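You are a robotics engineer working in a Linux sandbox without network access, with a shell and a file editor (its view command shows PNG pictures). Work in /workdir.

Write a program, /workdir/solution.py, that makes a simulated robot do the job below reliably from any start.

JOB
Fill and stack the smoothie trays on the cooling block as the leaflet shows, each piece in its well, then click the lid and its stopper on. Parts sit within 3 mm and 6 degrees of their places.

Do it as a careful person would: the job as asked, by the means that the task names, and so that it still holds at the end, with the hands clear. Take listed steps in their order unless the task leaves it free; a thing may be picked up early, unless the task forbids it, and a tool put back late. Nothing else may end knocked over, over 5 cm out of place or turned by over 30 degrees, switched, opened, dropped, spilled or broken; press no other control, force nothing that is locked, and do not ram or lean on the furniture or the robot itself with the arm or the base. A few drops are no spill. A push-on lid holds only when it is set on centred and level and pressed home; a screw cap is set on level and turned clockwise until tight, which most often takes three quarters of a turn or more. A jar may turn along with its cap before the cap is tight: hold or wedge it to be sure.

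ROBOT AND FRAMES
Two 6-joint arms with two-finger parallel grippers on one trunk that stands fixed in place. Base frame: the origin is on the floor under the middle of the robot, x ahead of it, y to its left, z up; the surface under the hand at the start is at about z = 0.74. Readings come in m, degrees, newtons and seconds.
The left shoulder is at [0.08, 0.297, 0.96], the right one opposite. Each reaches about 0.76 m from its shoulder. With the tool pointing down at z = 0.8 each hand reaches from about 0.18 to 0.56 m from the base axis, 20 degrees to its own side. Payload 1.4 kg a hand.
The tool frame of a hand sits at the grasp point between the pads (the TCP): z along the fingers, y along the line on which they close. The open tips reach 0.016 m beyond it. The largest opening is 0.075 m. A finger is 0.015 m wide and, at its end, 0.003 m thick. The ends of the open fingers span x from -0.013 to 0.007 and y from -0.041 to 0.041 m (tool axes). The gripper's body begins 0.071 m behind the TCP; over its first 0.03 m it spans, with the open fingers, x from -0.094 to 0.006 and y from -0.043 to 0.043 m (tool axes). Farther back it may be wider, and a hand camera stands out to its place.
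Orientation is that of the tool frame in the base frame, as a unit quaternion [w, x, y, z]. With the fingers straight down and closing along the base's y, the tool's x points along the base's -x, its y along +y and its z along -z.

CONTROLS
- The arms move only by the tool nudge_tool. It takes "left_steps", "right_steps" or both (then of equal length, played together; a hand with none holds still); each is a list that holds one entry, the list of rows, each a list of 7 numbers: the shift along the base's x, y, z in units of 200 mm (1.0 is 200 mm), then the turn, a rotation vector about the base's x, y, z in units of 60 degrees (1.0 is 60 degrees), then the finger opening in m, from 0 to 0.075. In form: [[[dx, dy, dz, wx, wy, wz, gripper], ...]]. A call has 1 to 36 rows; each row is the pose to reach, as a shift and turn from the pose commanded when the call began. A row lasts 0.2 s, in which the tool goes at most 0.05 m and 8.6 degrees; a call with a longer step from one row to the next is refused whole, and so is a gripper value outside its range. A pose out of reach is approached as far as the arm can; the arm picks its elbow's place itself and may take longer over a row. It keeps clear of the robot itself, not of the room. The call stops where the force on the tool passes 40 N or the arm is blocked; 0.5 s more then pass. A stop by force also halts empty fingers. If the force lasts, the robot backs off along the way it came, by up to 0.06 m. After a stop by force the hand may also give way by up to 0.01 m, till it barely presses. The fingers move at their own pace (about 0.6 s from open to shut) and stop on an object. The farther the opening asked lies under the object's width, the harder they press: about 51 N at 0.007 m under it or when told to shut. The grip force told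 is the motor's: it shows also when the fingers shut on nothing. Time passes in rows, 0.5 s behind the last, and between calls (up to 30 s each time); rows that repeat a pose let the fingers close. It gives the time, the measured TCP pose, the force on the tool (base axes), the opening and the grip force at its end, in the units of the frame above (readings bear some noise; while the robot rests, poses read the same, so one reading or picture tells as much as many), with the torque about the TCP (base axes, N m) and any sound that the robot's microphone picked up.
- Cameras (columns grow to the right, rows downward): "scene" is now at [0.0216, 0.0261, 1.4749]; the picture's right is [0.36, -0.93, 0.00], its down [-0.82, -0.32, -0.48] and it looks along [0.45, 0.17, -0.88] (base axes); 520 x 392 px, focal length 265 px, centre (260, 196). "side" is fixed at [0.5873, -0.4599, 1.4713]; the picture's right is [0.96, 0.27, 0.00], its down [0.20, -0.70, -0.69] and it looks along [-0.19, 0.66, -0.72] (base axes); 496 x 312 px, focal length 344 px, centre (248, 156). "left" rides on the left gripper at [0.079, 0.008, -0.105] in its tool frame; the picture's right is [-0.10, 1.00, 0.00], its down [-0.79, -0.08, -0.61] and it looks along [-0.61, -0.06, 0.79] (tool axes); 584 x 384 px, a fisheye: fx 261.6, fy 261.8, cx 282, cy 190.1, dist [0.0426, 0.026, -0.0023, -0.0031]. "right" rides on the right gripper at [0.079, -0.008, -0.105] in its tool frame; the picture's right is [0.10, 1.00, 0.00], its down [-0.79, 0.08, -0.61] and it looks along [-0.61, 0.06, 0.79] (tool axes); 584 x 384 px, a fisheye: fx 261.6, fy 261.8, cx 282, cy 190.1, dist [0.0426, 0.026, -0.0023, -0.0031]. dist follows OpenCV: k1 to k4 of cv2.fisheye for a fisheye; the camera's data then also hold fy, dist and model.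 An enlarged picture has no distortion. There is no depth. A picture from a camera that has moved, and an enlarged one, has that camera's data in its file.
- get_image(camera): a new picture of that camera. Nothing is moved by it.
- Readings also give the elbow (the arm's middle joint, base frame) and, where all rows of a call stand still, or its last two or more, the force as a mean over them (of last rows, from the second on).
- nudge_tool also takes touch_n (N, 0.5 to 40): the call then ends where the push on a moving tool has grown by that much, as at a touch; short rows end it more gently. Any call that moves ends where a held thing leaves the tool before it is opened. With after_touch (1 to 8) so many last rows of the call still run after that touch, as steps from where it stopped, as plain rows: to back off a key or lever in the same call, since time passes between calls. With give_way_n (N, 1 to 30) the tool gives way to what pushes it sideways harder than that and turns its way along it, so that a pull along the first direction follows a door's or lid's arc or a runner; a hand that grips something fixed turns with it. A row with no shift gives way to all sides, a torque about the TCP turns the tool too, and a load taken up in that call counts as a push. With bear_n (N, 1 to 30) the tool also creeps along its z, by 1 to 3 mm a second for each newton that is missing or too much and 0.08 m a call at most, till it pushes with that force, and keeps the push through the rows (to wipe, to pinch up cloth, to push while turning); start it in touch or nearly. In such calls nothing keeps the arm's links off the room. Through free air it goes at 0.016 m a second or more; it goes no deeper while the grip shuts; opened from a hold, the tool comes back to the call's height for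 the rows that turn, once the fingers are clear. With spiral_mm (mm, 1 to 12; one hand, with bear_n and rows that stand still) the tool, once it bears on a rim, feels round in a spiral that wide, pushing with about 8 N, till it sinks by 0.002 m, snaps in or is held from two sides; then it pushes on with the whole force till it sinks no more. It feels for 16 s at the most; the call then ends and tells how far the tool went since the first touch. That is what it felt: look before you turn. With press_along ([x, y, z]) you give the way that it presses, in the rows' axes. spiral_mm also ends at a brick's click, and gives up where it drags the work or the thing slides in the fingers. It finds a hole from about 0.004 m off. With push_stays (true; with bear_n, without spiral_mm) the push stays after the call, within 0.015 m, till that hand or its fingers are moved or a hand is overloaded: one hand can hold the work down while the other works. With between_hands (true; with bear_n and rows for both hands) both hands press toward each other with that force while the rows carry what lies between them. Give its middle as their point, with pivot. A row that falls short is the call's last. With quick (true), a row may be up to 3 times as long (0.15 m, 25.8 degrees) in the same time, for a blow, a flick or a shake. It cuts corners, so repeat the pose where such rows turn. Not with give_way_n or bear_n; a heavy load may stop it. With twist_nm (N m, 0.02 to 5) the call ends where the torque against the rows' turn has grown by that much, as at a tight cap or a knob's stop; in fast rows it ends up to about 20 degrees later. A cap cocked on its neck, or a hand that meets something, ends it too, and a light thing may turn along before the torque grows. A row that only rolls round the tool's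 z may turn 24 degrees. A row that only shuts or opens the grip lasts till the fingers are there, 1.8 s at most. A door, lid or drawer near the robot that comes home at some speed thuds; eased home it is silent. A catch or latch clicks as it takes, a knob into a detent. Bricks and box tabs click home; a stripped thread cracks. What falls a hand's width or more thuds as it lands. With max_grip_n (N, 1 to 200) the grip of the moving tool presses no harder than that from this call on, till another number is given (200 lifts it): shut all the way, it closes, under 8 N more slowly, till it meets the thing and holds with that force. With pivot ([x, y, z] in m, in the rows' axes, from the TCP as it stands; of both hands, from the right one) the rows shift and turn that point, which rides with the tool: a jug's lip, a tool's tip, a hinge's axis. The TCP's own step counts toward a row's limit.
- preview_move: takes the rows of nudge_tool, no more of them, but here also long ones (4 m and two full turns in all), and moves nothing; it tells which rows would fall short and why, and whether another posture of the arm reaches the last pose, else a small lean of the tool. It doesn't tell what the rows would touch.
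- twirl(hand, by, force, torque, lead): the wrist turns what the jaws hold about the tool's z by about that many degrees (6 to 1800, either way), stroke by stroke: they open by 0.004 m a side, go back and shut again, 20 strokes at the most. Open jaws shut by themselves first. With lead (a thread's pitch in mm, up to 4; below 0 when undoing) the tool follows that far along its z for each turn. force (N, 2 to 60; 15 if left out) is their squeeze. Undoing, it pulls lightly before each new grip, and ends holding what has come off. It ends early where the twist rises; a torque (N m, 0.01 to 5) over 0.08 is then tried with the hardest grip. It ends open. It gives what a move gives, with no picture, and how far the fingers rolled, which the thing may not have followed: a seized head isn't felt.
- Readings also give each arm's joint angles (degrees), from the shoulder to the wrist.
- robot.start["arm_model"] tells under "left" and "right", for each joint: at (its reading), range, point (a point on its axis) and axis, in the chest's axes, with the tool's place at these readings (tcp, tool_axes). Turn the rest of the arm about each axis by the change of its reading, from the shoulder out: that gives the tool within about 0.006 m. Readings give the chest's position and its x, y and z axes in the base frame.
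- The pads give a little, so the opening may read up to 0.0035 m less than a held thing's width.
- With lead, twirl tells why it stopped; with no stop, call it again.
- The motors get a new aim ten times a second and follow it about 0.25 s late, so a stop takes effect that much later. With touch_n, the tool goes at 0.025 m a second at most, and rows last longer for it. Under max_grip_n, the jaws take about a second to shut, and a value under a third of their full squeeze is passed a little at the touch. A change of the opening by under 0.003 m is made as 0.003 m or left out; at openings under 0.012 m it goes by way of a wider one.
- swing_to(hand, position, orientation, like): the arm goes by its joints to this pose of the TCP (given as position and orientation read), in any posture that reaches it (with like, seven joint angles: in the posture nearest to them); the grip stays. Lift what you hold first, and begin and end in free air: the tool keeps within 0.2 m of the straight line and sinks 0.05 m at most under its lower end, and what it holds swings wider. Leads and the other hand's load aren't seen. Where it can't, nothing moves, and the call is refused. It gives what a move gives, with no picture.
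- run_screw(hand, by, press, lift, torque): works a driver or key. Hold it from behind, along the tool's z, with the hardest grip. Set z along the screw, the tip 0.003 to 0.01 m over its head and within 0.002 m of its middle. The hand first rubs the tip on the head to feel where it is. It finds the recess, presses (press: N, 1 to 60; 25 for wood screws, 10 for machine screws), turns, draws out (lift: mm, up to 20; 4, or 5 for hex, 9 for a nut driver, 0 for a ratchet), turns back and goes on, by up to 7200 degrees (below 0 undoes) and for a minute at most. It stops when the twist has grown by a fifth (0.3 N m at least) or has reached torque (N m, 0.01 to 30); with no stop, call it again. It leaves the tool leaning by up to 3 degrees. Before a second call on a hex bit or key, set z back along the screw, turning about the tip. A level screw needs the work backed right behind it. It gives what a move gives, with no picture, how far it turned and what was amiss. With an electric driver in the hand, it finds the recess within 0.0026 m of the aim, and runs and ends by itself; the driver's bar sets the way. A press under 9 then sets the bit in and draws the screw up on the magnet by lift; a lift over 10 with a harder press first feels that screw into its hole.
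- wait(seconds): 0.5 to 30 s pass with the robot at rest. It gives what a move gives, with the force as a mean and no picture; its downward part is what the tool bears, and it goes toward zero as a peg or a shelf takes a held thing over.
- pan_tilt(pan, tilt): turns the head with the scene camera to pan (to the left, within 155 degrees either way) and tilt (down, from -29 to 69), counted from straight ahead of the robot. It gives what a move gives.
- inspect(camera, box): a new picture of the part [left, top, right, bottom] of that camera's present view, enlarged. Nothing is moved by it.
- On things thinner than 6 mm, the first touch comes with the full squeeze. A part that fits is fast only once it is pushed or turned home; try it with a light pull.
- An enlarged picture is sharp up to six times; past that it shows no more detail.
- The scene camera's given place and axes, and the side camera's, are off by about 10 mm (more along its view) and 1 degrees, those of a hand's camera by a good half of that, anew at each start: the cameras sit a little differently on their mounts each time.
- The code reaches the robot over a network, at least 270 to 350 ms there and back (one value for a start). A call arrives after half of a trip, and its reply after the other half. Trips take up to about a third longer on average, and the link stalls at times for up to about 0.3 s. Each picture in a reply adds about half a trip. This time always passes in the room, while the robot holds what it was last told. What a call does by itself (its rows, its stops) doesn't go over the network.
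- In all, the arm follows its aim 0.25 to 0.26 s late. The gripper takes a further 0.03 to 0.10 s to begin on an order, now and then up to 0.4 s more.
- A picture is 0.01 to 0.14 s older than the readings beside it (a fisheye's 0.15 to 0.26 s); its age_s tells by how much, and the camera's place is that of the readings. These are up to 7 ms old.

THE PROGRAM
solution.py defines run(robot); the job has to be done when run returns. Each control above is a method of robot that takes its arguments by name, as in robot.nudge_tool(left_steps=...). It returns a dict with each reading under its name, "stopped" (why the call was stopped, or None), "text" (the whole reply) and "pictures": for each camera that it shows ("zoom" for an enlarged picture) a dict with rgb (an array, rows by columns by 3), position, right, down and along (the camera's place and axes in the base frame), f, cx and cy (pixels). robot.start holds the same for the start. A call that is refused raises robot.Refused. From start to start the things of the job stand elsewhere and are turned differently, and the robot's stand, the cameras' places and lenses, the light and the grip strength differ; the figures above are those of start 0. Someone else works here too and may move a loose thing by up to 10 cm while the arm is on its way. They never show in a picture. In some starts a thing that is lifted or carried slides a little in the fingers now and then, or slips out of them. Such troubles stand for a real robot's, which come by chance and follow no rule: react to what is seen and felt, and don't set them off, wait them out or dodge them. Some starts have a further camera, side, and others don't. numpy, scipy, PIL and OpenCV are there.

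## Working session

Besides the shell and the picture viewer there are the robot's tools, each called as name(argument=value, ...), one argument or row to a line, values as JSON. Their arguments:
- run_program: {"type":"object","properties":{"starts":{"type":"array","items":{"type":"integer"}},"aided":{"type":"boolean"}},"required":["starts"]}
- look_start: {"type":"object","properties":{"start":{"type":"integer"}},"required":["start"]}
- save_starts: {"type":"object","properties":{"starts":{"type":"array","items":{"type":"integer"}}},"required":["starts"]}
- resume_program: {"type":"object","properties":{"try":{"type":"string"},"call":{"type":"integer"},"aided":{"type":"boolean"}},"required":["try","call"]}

Start 0 reads:
time_s: 0.0
left_position: [0.2996, 0.2592, 0.9954]
left_orientation: [0.002, 0.004, 1.0, 0.0]
left_contact_force: [1.0, -0.1, -0.5]
left_torque: [-0.05, 0.0, 0.0]
left_finger_gap: 0.075
left_finger_force: 0.1
left_joint angles: [8.3, 3.0, 0.0, 97.9, 78.9, 90.1, 7.9]
left_elbow: [0.0941, 0.2951, 1.2239]
right_position: [0.2681, -0.0583, 0.9635]
right_orientation: [0.005, -0.007, 1.0, -0.003]
right_contact_force: [-0.3, 0.0, -0.7]
right_torque: [0.01, 0.01, -0.01]
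right_finger_gap: 0.075
right_finger_force: 0.1
right_joint angles: [44.2, 16.9, 0.0, 88.8, 74.1, 90.7, 43.3]
right_elbow: [0.1291, -0.233, 1.2129]
chest position: [-0.0001, 0.0001, 0.96]
chest axes: [[1.0, 0.0, 0.0], [0.0, 1.0, 0.0], [0.0, 0.0, 1.0]]
head pan, tilt: [21.1, 61.2]
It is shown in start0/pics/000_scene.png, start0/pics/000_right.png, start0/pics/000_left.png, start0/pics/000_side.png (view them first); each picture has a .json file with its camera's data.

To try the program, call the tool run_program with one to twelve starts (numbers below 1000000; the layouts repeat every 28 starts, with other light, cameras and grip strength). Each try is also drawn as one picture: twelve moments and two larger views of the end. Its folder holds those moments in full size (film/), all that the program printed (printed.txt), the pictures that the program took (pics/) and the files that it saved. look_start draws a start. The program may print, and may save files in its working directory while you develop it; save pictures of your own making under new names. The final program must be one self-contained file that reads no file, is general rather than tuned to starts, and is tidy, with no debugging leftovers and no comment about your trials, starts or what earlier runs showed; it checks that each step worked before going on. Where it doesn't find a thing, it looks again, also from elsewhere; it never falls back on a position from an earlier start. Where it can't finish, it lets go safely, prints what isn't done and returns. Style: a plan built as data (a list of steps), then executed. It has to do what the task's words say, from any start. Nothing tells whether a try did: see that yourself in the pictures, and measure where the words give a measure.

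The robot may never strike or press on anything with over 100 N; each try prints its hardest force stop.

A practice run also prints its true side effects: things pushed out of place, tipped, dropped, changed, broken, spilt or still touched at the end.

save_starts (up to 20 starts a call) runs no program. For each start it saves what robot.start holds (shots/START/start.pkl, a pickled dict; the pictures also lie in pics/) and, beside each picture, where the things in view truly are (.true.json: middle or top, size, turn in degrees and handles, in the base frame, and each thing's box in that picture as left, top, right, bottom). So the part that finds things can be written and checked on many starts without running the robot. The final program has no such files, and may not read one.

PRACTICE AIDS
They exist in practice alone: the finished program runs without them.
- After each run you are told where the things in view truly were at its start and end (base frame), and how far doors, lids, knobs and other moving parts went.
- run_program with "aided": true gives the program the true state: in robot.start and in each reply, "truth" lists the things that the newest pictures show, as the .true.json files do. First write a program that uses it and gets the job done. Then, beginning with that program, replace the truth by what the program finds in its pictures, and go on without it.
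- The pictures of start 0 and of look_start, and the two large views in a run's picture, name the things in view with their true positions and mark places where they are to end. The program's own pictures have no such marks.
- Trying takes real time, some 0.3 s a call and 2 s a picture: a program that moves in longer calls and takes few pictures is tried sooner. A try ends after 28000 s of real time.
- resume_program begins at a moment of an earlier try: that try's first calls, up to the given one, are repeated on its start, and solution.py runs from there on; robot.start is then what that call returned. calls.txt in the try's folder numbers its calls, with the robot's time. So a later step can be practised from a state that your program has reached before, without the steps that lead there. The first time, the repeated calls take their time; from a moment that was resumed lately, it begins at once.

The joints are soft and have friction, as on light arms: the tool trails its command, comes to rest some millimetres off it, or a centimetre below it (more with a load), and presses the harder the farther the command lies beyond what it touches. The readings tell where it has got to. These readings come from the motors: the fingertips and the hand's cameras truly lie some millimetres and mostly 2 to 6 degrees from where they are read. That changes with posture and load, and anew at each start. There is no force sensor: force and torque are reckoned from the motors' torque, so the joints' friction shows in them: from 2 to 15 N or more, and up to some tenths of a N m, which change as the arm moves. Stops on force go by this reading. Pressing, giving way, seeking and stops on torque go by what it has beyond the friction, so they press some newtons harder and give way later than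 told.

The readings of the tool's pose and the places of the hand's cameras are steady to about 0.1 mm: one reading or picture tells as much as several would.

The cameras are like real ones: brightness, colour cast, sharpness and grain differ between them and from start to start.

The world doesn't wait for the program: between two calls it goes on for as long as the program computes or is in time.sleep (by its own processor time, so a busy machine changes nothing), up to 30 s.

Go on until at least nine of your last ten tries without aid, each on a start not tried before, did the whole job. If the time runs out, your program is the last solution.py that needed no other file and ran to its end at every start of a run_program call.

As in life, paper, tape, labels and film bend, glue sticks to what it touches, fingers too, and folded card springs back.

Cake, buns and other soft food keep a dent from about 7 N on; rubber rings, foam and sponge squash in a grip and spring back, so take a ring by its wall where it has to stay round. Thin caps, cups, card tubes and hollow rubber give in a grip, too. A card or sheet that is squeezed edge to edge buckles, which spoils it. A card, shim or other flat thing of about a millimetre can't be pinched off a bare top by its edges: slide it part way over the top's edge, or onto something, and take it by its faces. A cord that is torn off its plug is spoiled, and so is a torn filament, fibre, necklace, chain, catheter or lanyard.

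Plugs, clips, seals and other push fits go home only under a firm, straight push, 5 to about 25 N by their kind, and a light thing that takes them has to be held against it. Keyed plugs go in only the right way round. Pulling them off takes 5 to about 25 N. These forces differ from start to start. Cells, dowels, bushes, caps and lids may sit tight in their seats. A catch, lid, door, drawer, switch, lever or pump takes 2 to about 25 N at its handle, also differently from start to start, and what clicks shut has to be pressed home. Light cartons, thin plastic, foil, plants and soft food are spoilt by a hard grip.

```bash
cd /workdir; ls -laR . | head -50; cat start0/pics/*.json; nproc; free -g
```

```text
.:
total 16
drwxr-xr-x  4 agent agent 4096 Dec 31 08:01 .
drwxr-xr-x 22 root  root  4096 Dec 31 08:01 ..
drwxr-xr-x  2 agent agent 4096 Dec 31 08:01 pics
drwxr-xr-x  3 agent agent 4096 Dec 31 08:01 start0

./pics:
total 8
drwxr-xr-x 2 agent agent 4096 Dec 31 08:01 .
drwxr-xr-x 4 agent agent 4096 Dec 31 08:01 ..

./start0:
total 12
drwxr-xr-x 3 agent agent 4096 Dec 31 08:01 .
drwxr-xr-x 4 agent agent 4096 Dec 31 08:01 ..
drwxr-xr-x 2 agent agent 4096 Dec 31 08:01 pics

./start0/pics:
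total 1180
drwxr-xr-x 2 agent agent   4096 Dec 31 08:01 .
drwxr-xr-x 3 agent agent   4096 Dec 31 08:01 ..
-rw-r--r-- 1 agent agent    275 Jan  1  1970 000_left.json
-rw-r--r-- 1 agent agent 293740 Jan  1  1970 000_left.png
-rw-r--r-- 1 agent agent    274 Jan  1  1970 000_right.json
-rw-r--r-- 1 agent agent 285606 Jan  1  1970 000_right.png
-rw-r--r-- 1 agent agent    198 Jan  1  1970 000_scene.json
-rw-r--r-- 1 agent agent 337020 Jan  1  1970 000_scene.png
-rw-r--r-- 1 agent agent    198 Jan  1  1970 000_side.json
-rw-r--r-- 1 agent agent 260455 Jan  1  1970 000_side.png
{"position": [0.2189, 0.2694, 1.1001], "right": [0.1057, 0.9944, 0.0006], "down": [0.7832, -0.0837, 0.6161], "along": [0.6127, -0.0646, -0.7877], "f": 261.6, "cx": 282.0, "cy": 190.1, "fy": 261.8, "dist": [0.0426, 0.026, -0.0023, -0.0031], "model": "fisheye", "age_s": 0.222}{"position": [0.1875, -0.0671, 1.0678], "right": [-0.1108, 0.9938, -0.0075], "down": [0.778, 0.0915, 0.6216], "along": [0.6185, 0.063, -0.7833], "f": 261.6, "cx": 282.0, "cy": 190.1, "fy": 261.8, "dist": [0.0426, 0.026, -0.0023, -0.0031], "model": "fisheye", "age_s": 0.248}{"position": [0.0216, 0.0261, 1.4749], "right": [0.3596, -0.9331, 0.0], "down": [-0.8179, -0.3152, -0.4813], "along": [0.4491, 0.1731, -0.8766], "f": 264.6, "cx": 260.0, "cy": 196.0, "age_s": 0.048}{"position": [0.5873, -0.4599, 1.4713], "right": [0.9615, 0.2749, 0.0], "down": [0.1988, -0.6955, -0.6904], "along": [-0.1898, 0.6638, -0.7234], "f": 343.9, "cx": 248.0, "cy": 156.0, "age_s": 0.033}2
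               total        used        free      shared  buff/cache   available
Mem:               3           0           3           0           0           3
Swap:              0           0           0
```

View /workdir/start0/pics/000_scene.png

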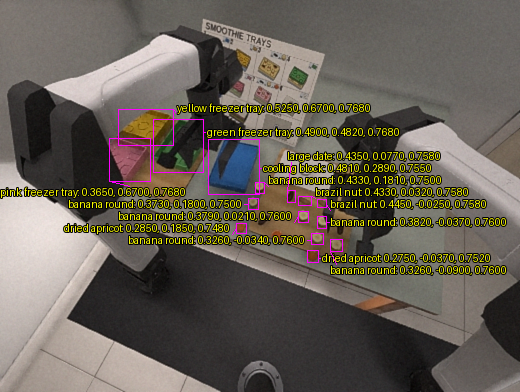

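View /workdir/start0/pics/000_right.png

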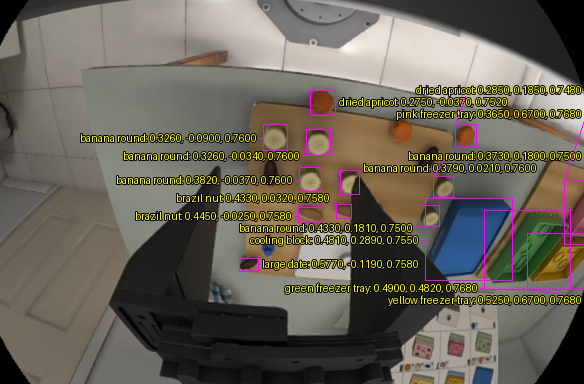

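View /workdir/start0/pics/000_left.png

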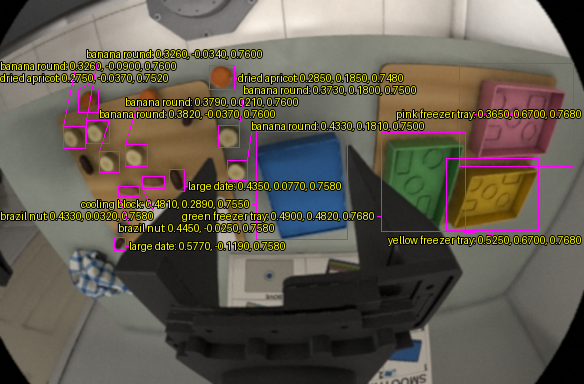

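View /workdir/start0/pics/000_side.png

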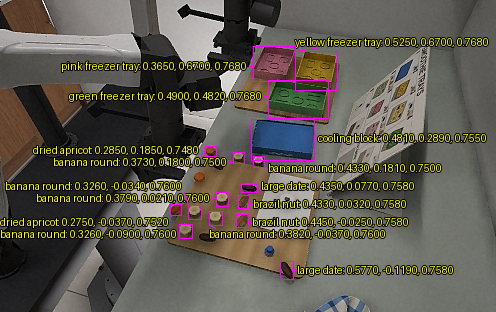

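save_starts(
  starts=[0,1,2,3,4,5,6,7,8,9,10,11,12,13,14,15,16,17,18,19],
)

```text
shots/0: start.pkl, pics/000_scene.true.json, pics/000_right.true.json, pics/000_left.true.json, pics/000_side.true.json
shots/1: start.pkl, pics/000_scene.true.json, pics/000_right.true.json, pics/000_left.true.json, pics/000_side.true.json
shots/2: start.pkl, pics/000_scene.true.json, pics/000_right.true.json, pics/000_left.true.json, pics/000_side.true.json
shots/3: start.pkl, pics/000_scene.true.json, pics/000_right.true.json, pics/000_left.true.json, pics/000_side.true.json
shots/4: start.pkl, pics/000_scene.true.json, pics/000_right.true.json, pics/000_left.true.json, pics/000_side.true.json
shots/5: start.pkl, pics/000_scene.true.json, pics/000_right.true.json, pics/000_left.true.json, pics/000_side.true.json
shots/6: start.pkl, pics/000_scene.true.json, pics/000_right.true.json, pics/000_left.true.json, pics/000_side.true.json
shots/7: start.pkl, pics/000_scene.true.json, pics/000_right.true.json, pics/000_left.true.json, pics/000_side.true.json
shots/8: start.pkl, pics/000_scene.true.json, pics/000_right.true.json, pics/000_left.true.json, pics/000_side.true.json
shots/9: start.pkl, pics/000_scene.true.json, pics/000_right.true.json, pics/000_left.true.json, pics/000_side.true.json
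shots/10: start.pkl, pics/000_scene.true.json, pics/000_right.true.json, pics/000_left.true.json, pics/000_side.true.json
shots/11: start.pkl, pics/000_scene.true.json, pics/000_right.true.json, pics/000_left.true.json, pics/000_side.true.json
shots/12: start.pkl, pics/000_scene.true.json, pics/000_right.true.json, pics/000_left.true.json, pics/000_side.true.json
shots/13: start.pkl, pics/000_scene.true.json, pics/000_right.true.json, pics/000_left.true.json, pics/000_side.true.json
shots/14: start.pkl, pics/000_scene.true.json, pics/000_right.true.json, pics/000_left.true.json, pics/000_side.true.json
shots/15: start.pkl, pics/000_scene.true.json, pics/000_right.true.json, pics/000_left.true.json, pics/000_side.true.json
shots/16: start.pkl, pics/000_scene.true.json, pics/000_right.true.json, pics/000_left.true.json, pics/000_side.true.json
shots/17: start.pkl, pics/000_scene.true.json, pics/000_right.true.json, pics/000_left.true.json, pics/000_side.true.json
shots/18: start.pkl, pics/000_scene.true.json, pics/000_right.true.json, pics/000_left.true.json, pics/000_side.true.json
shots/19: start.pkl, pics/000_scene.true.json, pics/000_right.true.json, pics/000_left.true.json, pics/000_side.true.json
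```

look_start(
  start=1,
)

```text
time_s: 0.0
left_position: [0.3349, 0.2084, 0.9622]
left_orientation: [0.002, 0.005, 1.0, -0.003]
left_contact_force: [-1.2, -0.7, -0.4]
left_torque: [0.01, 0.03, 0.01]
left_finger_gap: 0.075
left_finger_force: 0.0
left_joint angles: [16.0, 13.0, 0.0, 94.1, 72.7, 89.8, 15.4]
left_elbow: [0.1359, 0.278, 1.2172]
right_position: [0.2944, -0.4169, 1.0051]
right_orientation: [-0.004, 0.005, 1.0, -0.006]
right_contact_force: [0.3, 0.3, 0.5]
right_torque: [0.01, 0.0, 0.01]
right_finger_gap: 0.075
right_finger_force: 0.0
right_joint angles: [-22.5, 6.9, 0.0, 91.7, 81.7, 90.8, -21.8]
right_elbow: [0.1081, -0.32, 1.2219]
chest position: [-0.0, -0.0001, 0.9601]
chest axes: [[1.0, 0.0004, 0.0], [-0.0004, 1.0, 0.0], [0.0, 0.0, 1.0]]
head pan, tilt: [30.2, 67.7]
pictures: runs/002_start1/pics/000_scene.png, runs/002_start1/pics/000_right.png, runs/002_start1/pics/000_left.png, runs/002_start1/pics/000_side.png
```

```bash
cd /workdir; ls shots/0 shots/0/pics; cat shots/0/pics/000_side.true.json; echo; python3 -c "
import pickle
d=pickle.load(open('shots/0/start.pkl','rb'))
for k,v in d.items():
    if k!='pictures': print(k,':',v)
print({k:{a:(b if a!='rgb' else b.shape) for a,b in v.items()} for k,v in d['pictures'].items()})
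"; python3 -V; pip list 2>/dev/null
```

```text
shots/0:
pics
start.pkl

shots/0/pics:
000_left.json
000_left.png
000_left.true.json
000_right.json
000_right.png
000_right.true.json
000_scene.json
000_scene.png
000_scene.true.json
000_side.json
000_side.png
000_side.true.json
{"time_s": 0.0, "things": [{"name": "cooling block", "centre": [0.481, 0.289, 0.755], "size": [0.18, 0.125, 0.03], "yaw": 6.0, "tilt": 0, "foot_top_z": [0.74, 0.77], "box": [251, 119, 314, 160]}, {"name": "yellow freezer tray", "centre": [0.525, 0.67, 0.768], "size": [0.18, 0.125, 0.036], "yaw": -90.0, "tilt": 0, "foot_top_z": [0.75, 0.786], "box": [295, 51, 337, 90]}, {"name": "banana round", "centre": [0.382, -0.037, 0.76], "size": [0.031, 0.031, 0.02], "yaw": 10.0, "tilt": 0, "foot_top_z": [0.75, 0.77], "box": [209, 211, 222, 225]}, {"name": "banana round", "centre": [0.379, 0.021, 0.76], "size": [0.031, 0.031, 0.02], "yaw": 13.0, "tilt": 0, "foot_top_z": [0.75, 0.77], "box": [216, 192, 228, 206]}, {"name": "banana round", "centre": [0.433, 0.181, 0.75], "size": [0.031, 0.031, 0.02], "yaw": 22.0, "tilt": 0, "foot_top_z": [0.74, 0.76], "box": [253, 156, 264, 167]}, {"name": "large date", "centre": [0.577, -0.119, 0.758], "size": [0.04, 0.02, 0.016], "yaw": -48.0, "tilt": 0, "foot_top_z": [0.75, 0.766], "box": [280, 261, 293, 279]}, {"name": "large date", "centre": [0.435, 0.077, 0.758], "size": [0.04, 0.02, 0.016], "yaw": 0.0, "tilt": 0, "foot_top_z": [0.75, 0.766], "box": [241, 184, 257, 192]}, {"name": "green freezer tray", "centre": [0.49, 0.482, 0.768], "size": [0.18, 0.125, 0.036], "yaw": 0.0, "tilt": 0, "foot_top_z": [0.75, 0.786], "box": [268, 80, 328, 118]}, {"name": "banana round", "centre": [0.373, 0.18, 0.75], "size": [0.031, 0.031, 0.02], "yaw": 97.0, "tilt": 0, "foot_top_z": [0.74, 0.76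], "box": [233, 152, 244, 163]}, {"name": "dried apricot", "centre": [0.275, -0.037, 0.752], "size": [0.031, 0.031, 0.016], "yaw": -99.0, "tilt": 34, "foot_top_z": [0.736, 0.769], "box": [170, 204, 181, 215]}, {"name": "banana round", "centre": [0.326, -0.09, 0.76], "size": [0.031, 0.031, 0.02], "yaw": -16.0, "tilt": 0, "foot_top_z": [0.75, 0.77], "box": [179, 224, 192, 238]}, {"name": "brazil nut", "centre": [0.433, 0.032, 0.758], "size": [0.04, 0.02, 0.016], "yaw": 80.0, "tilt": 0, "foot_top_z": [0.75, 0.766], "box": [238, 195, 249, 208]}, {"name": "brazil nut", "centre": [0.445, -0.025, 0.758], "size": [0.04, 0.02, 0.016], "yaw": -106.0, "tilt": 0, "foot_top_z": [0.75, 0.766], "box": [236, 214, 248, 227]}, {"name": "pink freezer tray", "centre": [0.365, 0.67, 0.768], "size": [0.18, 0.125, 0.036], "yaw": -90.0, "tilt": 0, "foot_top_z": [0.75, 0.786], "box": [253, 46, 295, 81]}, {"name": "dried apricot", "centre": [0.285, 0.185, 0.748], "size": [0.031, 0.031, 0.016], "yaw": -95.0, "tilt": 0, "foot_top_z": [0.74, 0.756], "box": [205, 146, 216, 156]}, {"name": "banana round", "centre": [0.326, -0.034, 0.76], "size": [0.031, 0.031, 0.02], "yaw": -11.0, "tilt": 0, "foot_top_z": [0.75, 0.77], "box": [188, 205, 201, 219]}]}
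stopped : None
text : time_s: 0.0
left_position: [0.2996, 0.2592, 0.9954]
left_orientation: [0.002, 0.004, 1.0, 0.0]
left_contact_force: [1.0, -0.1, -0.5]
left_torque: [-0.05, 0.0, 0.0]
left_finger_gap: 0.075
left_finger_force: 0.1
left_joint angles: [8.3, 3.0, 0.0, 97.9, 78.9, 90.1, 7.9]
left_elbow: [0.0941, 0.2951, 1.2239]
right_position: [0.2681, -0.0583, 0.9635]
right_orientation: [0.005, -0.007, 1.0, -0.003]
right_contact_force: [-0.3, 0.0, -0.7]
right_torque: [0.01, 0.01, -0.01]
right_finger_gap: 0.075
right_finger_force: 0.1
right_joint angles: [44.2, 16.9, 0.0, 88.8, 74.1, 90.7, 43.3]
right_elbow: [0.1291, -0.233, 1.2129]
chest position: [-0.0001, 0.0001, 0.96]
chest axes: [[1.0, 0.0, 0.0], [0.0, 1.0, 0.0], [0.0, 0.0, 1.0]]
head pan, tilt: [21.1, 61.2]
time_s : 0.0
left_position : [0.2996, 0.2592, 0.9954]
left_orientation : [0.002, 0.004, 1.0, 0.0]
left_contact_force : [1.0, -0.1, -0.5]
left_torque : [-0.05, 0.0, 0.0]
left_finger_gap : 0.075
left_finger_force : 0.1
left_joint angles : [8.3, 3.0, 0.0, 97.9, 78.9, 90.1, 7.9]
left_elbow : [0.0941, 0.2951, 1.2239]
right_position : [0.2681, -0.0583, 0.9635]
right_orientation : [0.005, -0.007, 1.0, -0.003]
right_contact_force : [-0.3, 0.0, -0.7]
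right_torque : [0.01, 0.01, -0.01]
right_finger_gap : 0.075
right_finger_force : 0.1
right_joint angles : [44.2, 16.9, 0.0, 88.8, 74.1, 90.7, 43.3]
right_elbow : [0.1291, -0.233, 1.2129]
chest position : [-0.0001, 0.0001, 0.96]
chest axes : [[1.0, 0.0, 0.0], [0.0, 1.0, 0.0], [0.0, 0.0, 1.0]]
head pan, tilt : [21.1, 61.2]
arm_model : {'left': {'at': [8.3, 3.03, 0.0, 97.92, 78.86, 90.07, 7.88], 'range': [[-148.0, 173.0], [-88.0, 118.0], [0.0, 0.0], [2.0, 175.0], [-88.0, 88.0], [2.0, 178.0], [-118.0, 118.0]], 'point': [[0.06, 0.3, -0.0409], [0.0798, 0.2971, 0.0], [0.0798, 0.2971, 0.0], [0.0936, 0.2951, 0.2636], [0.3429, 0.2587, 0.276], [0.3822, 0.253, 0.2022], [0.3433, 0.2587, 0.1667]], 'axis': [[0.0, 0.0, -1.0], [0.1444, 0.9895, 0.0], [0.0, 0.0, 0.0], [0.1444, 0.9895, 0.0], [0.1444, 0.9895, 0.0], [0.9895, -0.1444, 0.0035], [-0.0036, -0.0007, 1.0]], 'slides': [False, False, False, False, False, False, False], 'tcp': [0.2997, 0.2591, 0.0356], 'tool_axes': [[-1.0, 0.0073, -0.0036], [0.0073, 1.0, 0.0007], [0.0036, 0.0007, -1.0]]}, 'right': {'at': [44.17, 16.88, 0.0, 88.76, 74.14, 90.68, 43.33], 'range': [[-148.0, 173.0], [-88.0, 118.0], [0.0, 0.0], [2.0, 175.0], [-88.0, 88.0], [2.0, 178.0], [-118.0, 118.0]], 'point': [[0.06, -0.3, -0.0409], [0.0743, -0.286, 0.0], [0.0743, -0.286, 0.0], [0.1293, -0.2326, 0.2526], [0.3101, -0.057, 0.2443], [0.3387, -0.0293, 0.1705], [0.3107, -0.057, 0.1351]], 'axis': [[0.0, 0.0, 1.0], [-0.6968, 0.7173, 0.0], [0.0, 0.0, 0.0], [-0.6968, 0.7173, 0.0], [-0.6968, 0.7173, 0.0], [-0.7172, -0.6968, -0.0038], [0.0109, -0.0058, -0.9999]], 'slides': [False, False, False, False, False, False, False], 'tcp': [0.2682, -0.0584, 0.0036], 'tool_axes': [[-0.9998, -0.0146, -0.0108], [-0.0146, 0.9999, -0.006], [0.0109, -0.0058, -0.9999]]}}
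{'scene': {'position': array([0.0216, 0.0261, 1.4749]), 'right': array([ 0.3596, -0.9331,  0.    ]), 'down': array([-0.8179, -0.3152, -0.4813]), 'along': array([ 0.4491,  0.1731, -0.8766]), 'f': 264.6, 'cx': 260.0, 'cy': 196.0, 'age_s': 0.048, 'rgb': (392, 520, 3)}, 'right': {'position': array([ 0.1875, -0.0671,  1.0678]), 'right': array([-0.1108,  0.9938, -0.0075]), 'down': array([0.778 , 0.0915, 0.6216]), 'along': array([ 0.6185,  0.063 , -0.7833]), 'f': 261.6, 'cx': 282.0, 'cy': 190.1, 'fy': 261.8, 'dist': array([ 0.0426,  0.026 , -0.0023, -0.0031]), 'model': 'fisheye', 'age_s': 0.248, 'rgb': (384, 584, 3)}, 'left': {'position': array([0.2189, 0.2694, 1.1001]), 'right': array([1.057e-01, 9.944e-01, 6.000e-04]), 'down': array([ 0.7832, -0.0837,  0.6161]), 'along': array([ 0.6127, -0.0646, -0.7877]), 'f': 261.6, 'cx': 282.0, 'cy': 190.1, 'fy': 261.8, 'dist': array([ 0.0426,  0.026 , -0.0023, -0.0031]), 'model': 'fisheye', 'age_s': 0.222, 'rgb': (384, 584, 3)}, 'side': {'position': array([ 0.5873, -0.4599,  1.4713]), 'right': array([0.9615, 0.2749, 0.    ]), 'down': array([ 0.1988, -0.6955, -0.6904]), 'along': array([-0.1898,  0.6638, -0.7234]), 'f': 343.9, 'cx': 248.0, 'cy': 156.0, 'age_s': 0.033, 'rgb': (312, 496, 3)}}
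Python 3.13.15
```

save_starts(
  starts=[20,21,22,23,24,25,26,27,28,29,30,31,56,57,84,85],
)

```text
shots/20: start.pkl, pics/000_scene.true.json, pics/000_right.true.json, pics/000_left.true.json, pics/000_side.true.json
shots/21: start.pkl, pics/000_scene.true.json, pics/000_right.true.json, pics/000_left.true.json, pics/000_side.true.json
shots/22: start.pkl, pics/000_scene.true.json, pics/000_right.true.json, pics/000_left.true.json, pics/000_side.true.json
shots/23: start.pkl, pics/000_scene.true.json, pics/000_right.true.json, pics/000_left.true.json, pics/000_side.true.json
shots/24: start.pkl, pics/000_scene.true.json, pics/000_right.true.json, pics/000_left.true.json, pics/000_side.true.json
shots/25: start.pkl, pics/000_scene.true.json, pics/000_right.true.json, pics/000_left.true.json, pics/000_side.true.json
shots/26: start.pkl, pics/000_scene.true.json, pics/000_right.true.json, pics/000_left.true.json, pics/000_side.true.json
shots/27: start.pkl, pics/000_scene.true.json, pics/000_right.true.json, pics/000_left.true.json, pics/000_side.true.json
shots/28: start.pkl, pics/000_scene.true.json, pics/000_right.true.json, pics/000_left.true.json, pics/000_side.true.json
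shots/29: start.pkl, pics/000_scene.true.json, pics/000_right.true.json, pics/000_left.true.json, pics/000_side.true.json
shots/30: start.pkl, pics/000_scene.true.json, pics/000_right.true.json, pics/000_left.true.json, pics/000_side.true.json
shots/31: start.pkl, pics/000_scene.true.json, pics/000_right.true.json, pics/000_left.true.json, pics/000_side.true.json
shots/56: start.pkl, pics/000_scene.true.json, pics/000_right.true.json, pics/000_left.true.json, pics/000_side.true.json
shots/57: start.pkl, pics/000_scene.true.json, pics/000_right.true.json, pics/000_left.true.json, pics/000_side.true.json
shots/84: start.pkl, pics/000_scene.true.json, pics/000_right.true.json, pics/000_left.true.json, pics/000_side.true.json
shots/85: start.pkl, pics/000_scene.true.json, pics/000_right.true.json, pics/000_left.true.json, pics/000_side.true.json
```

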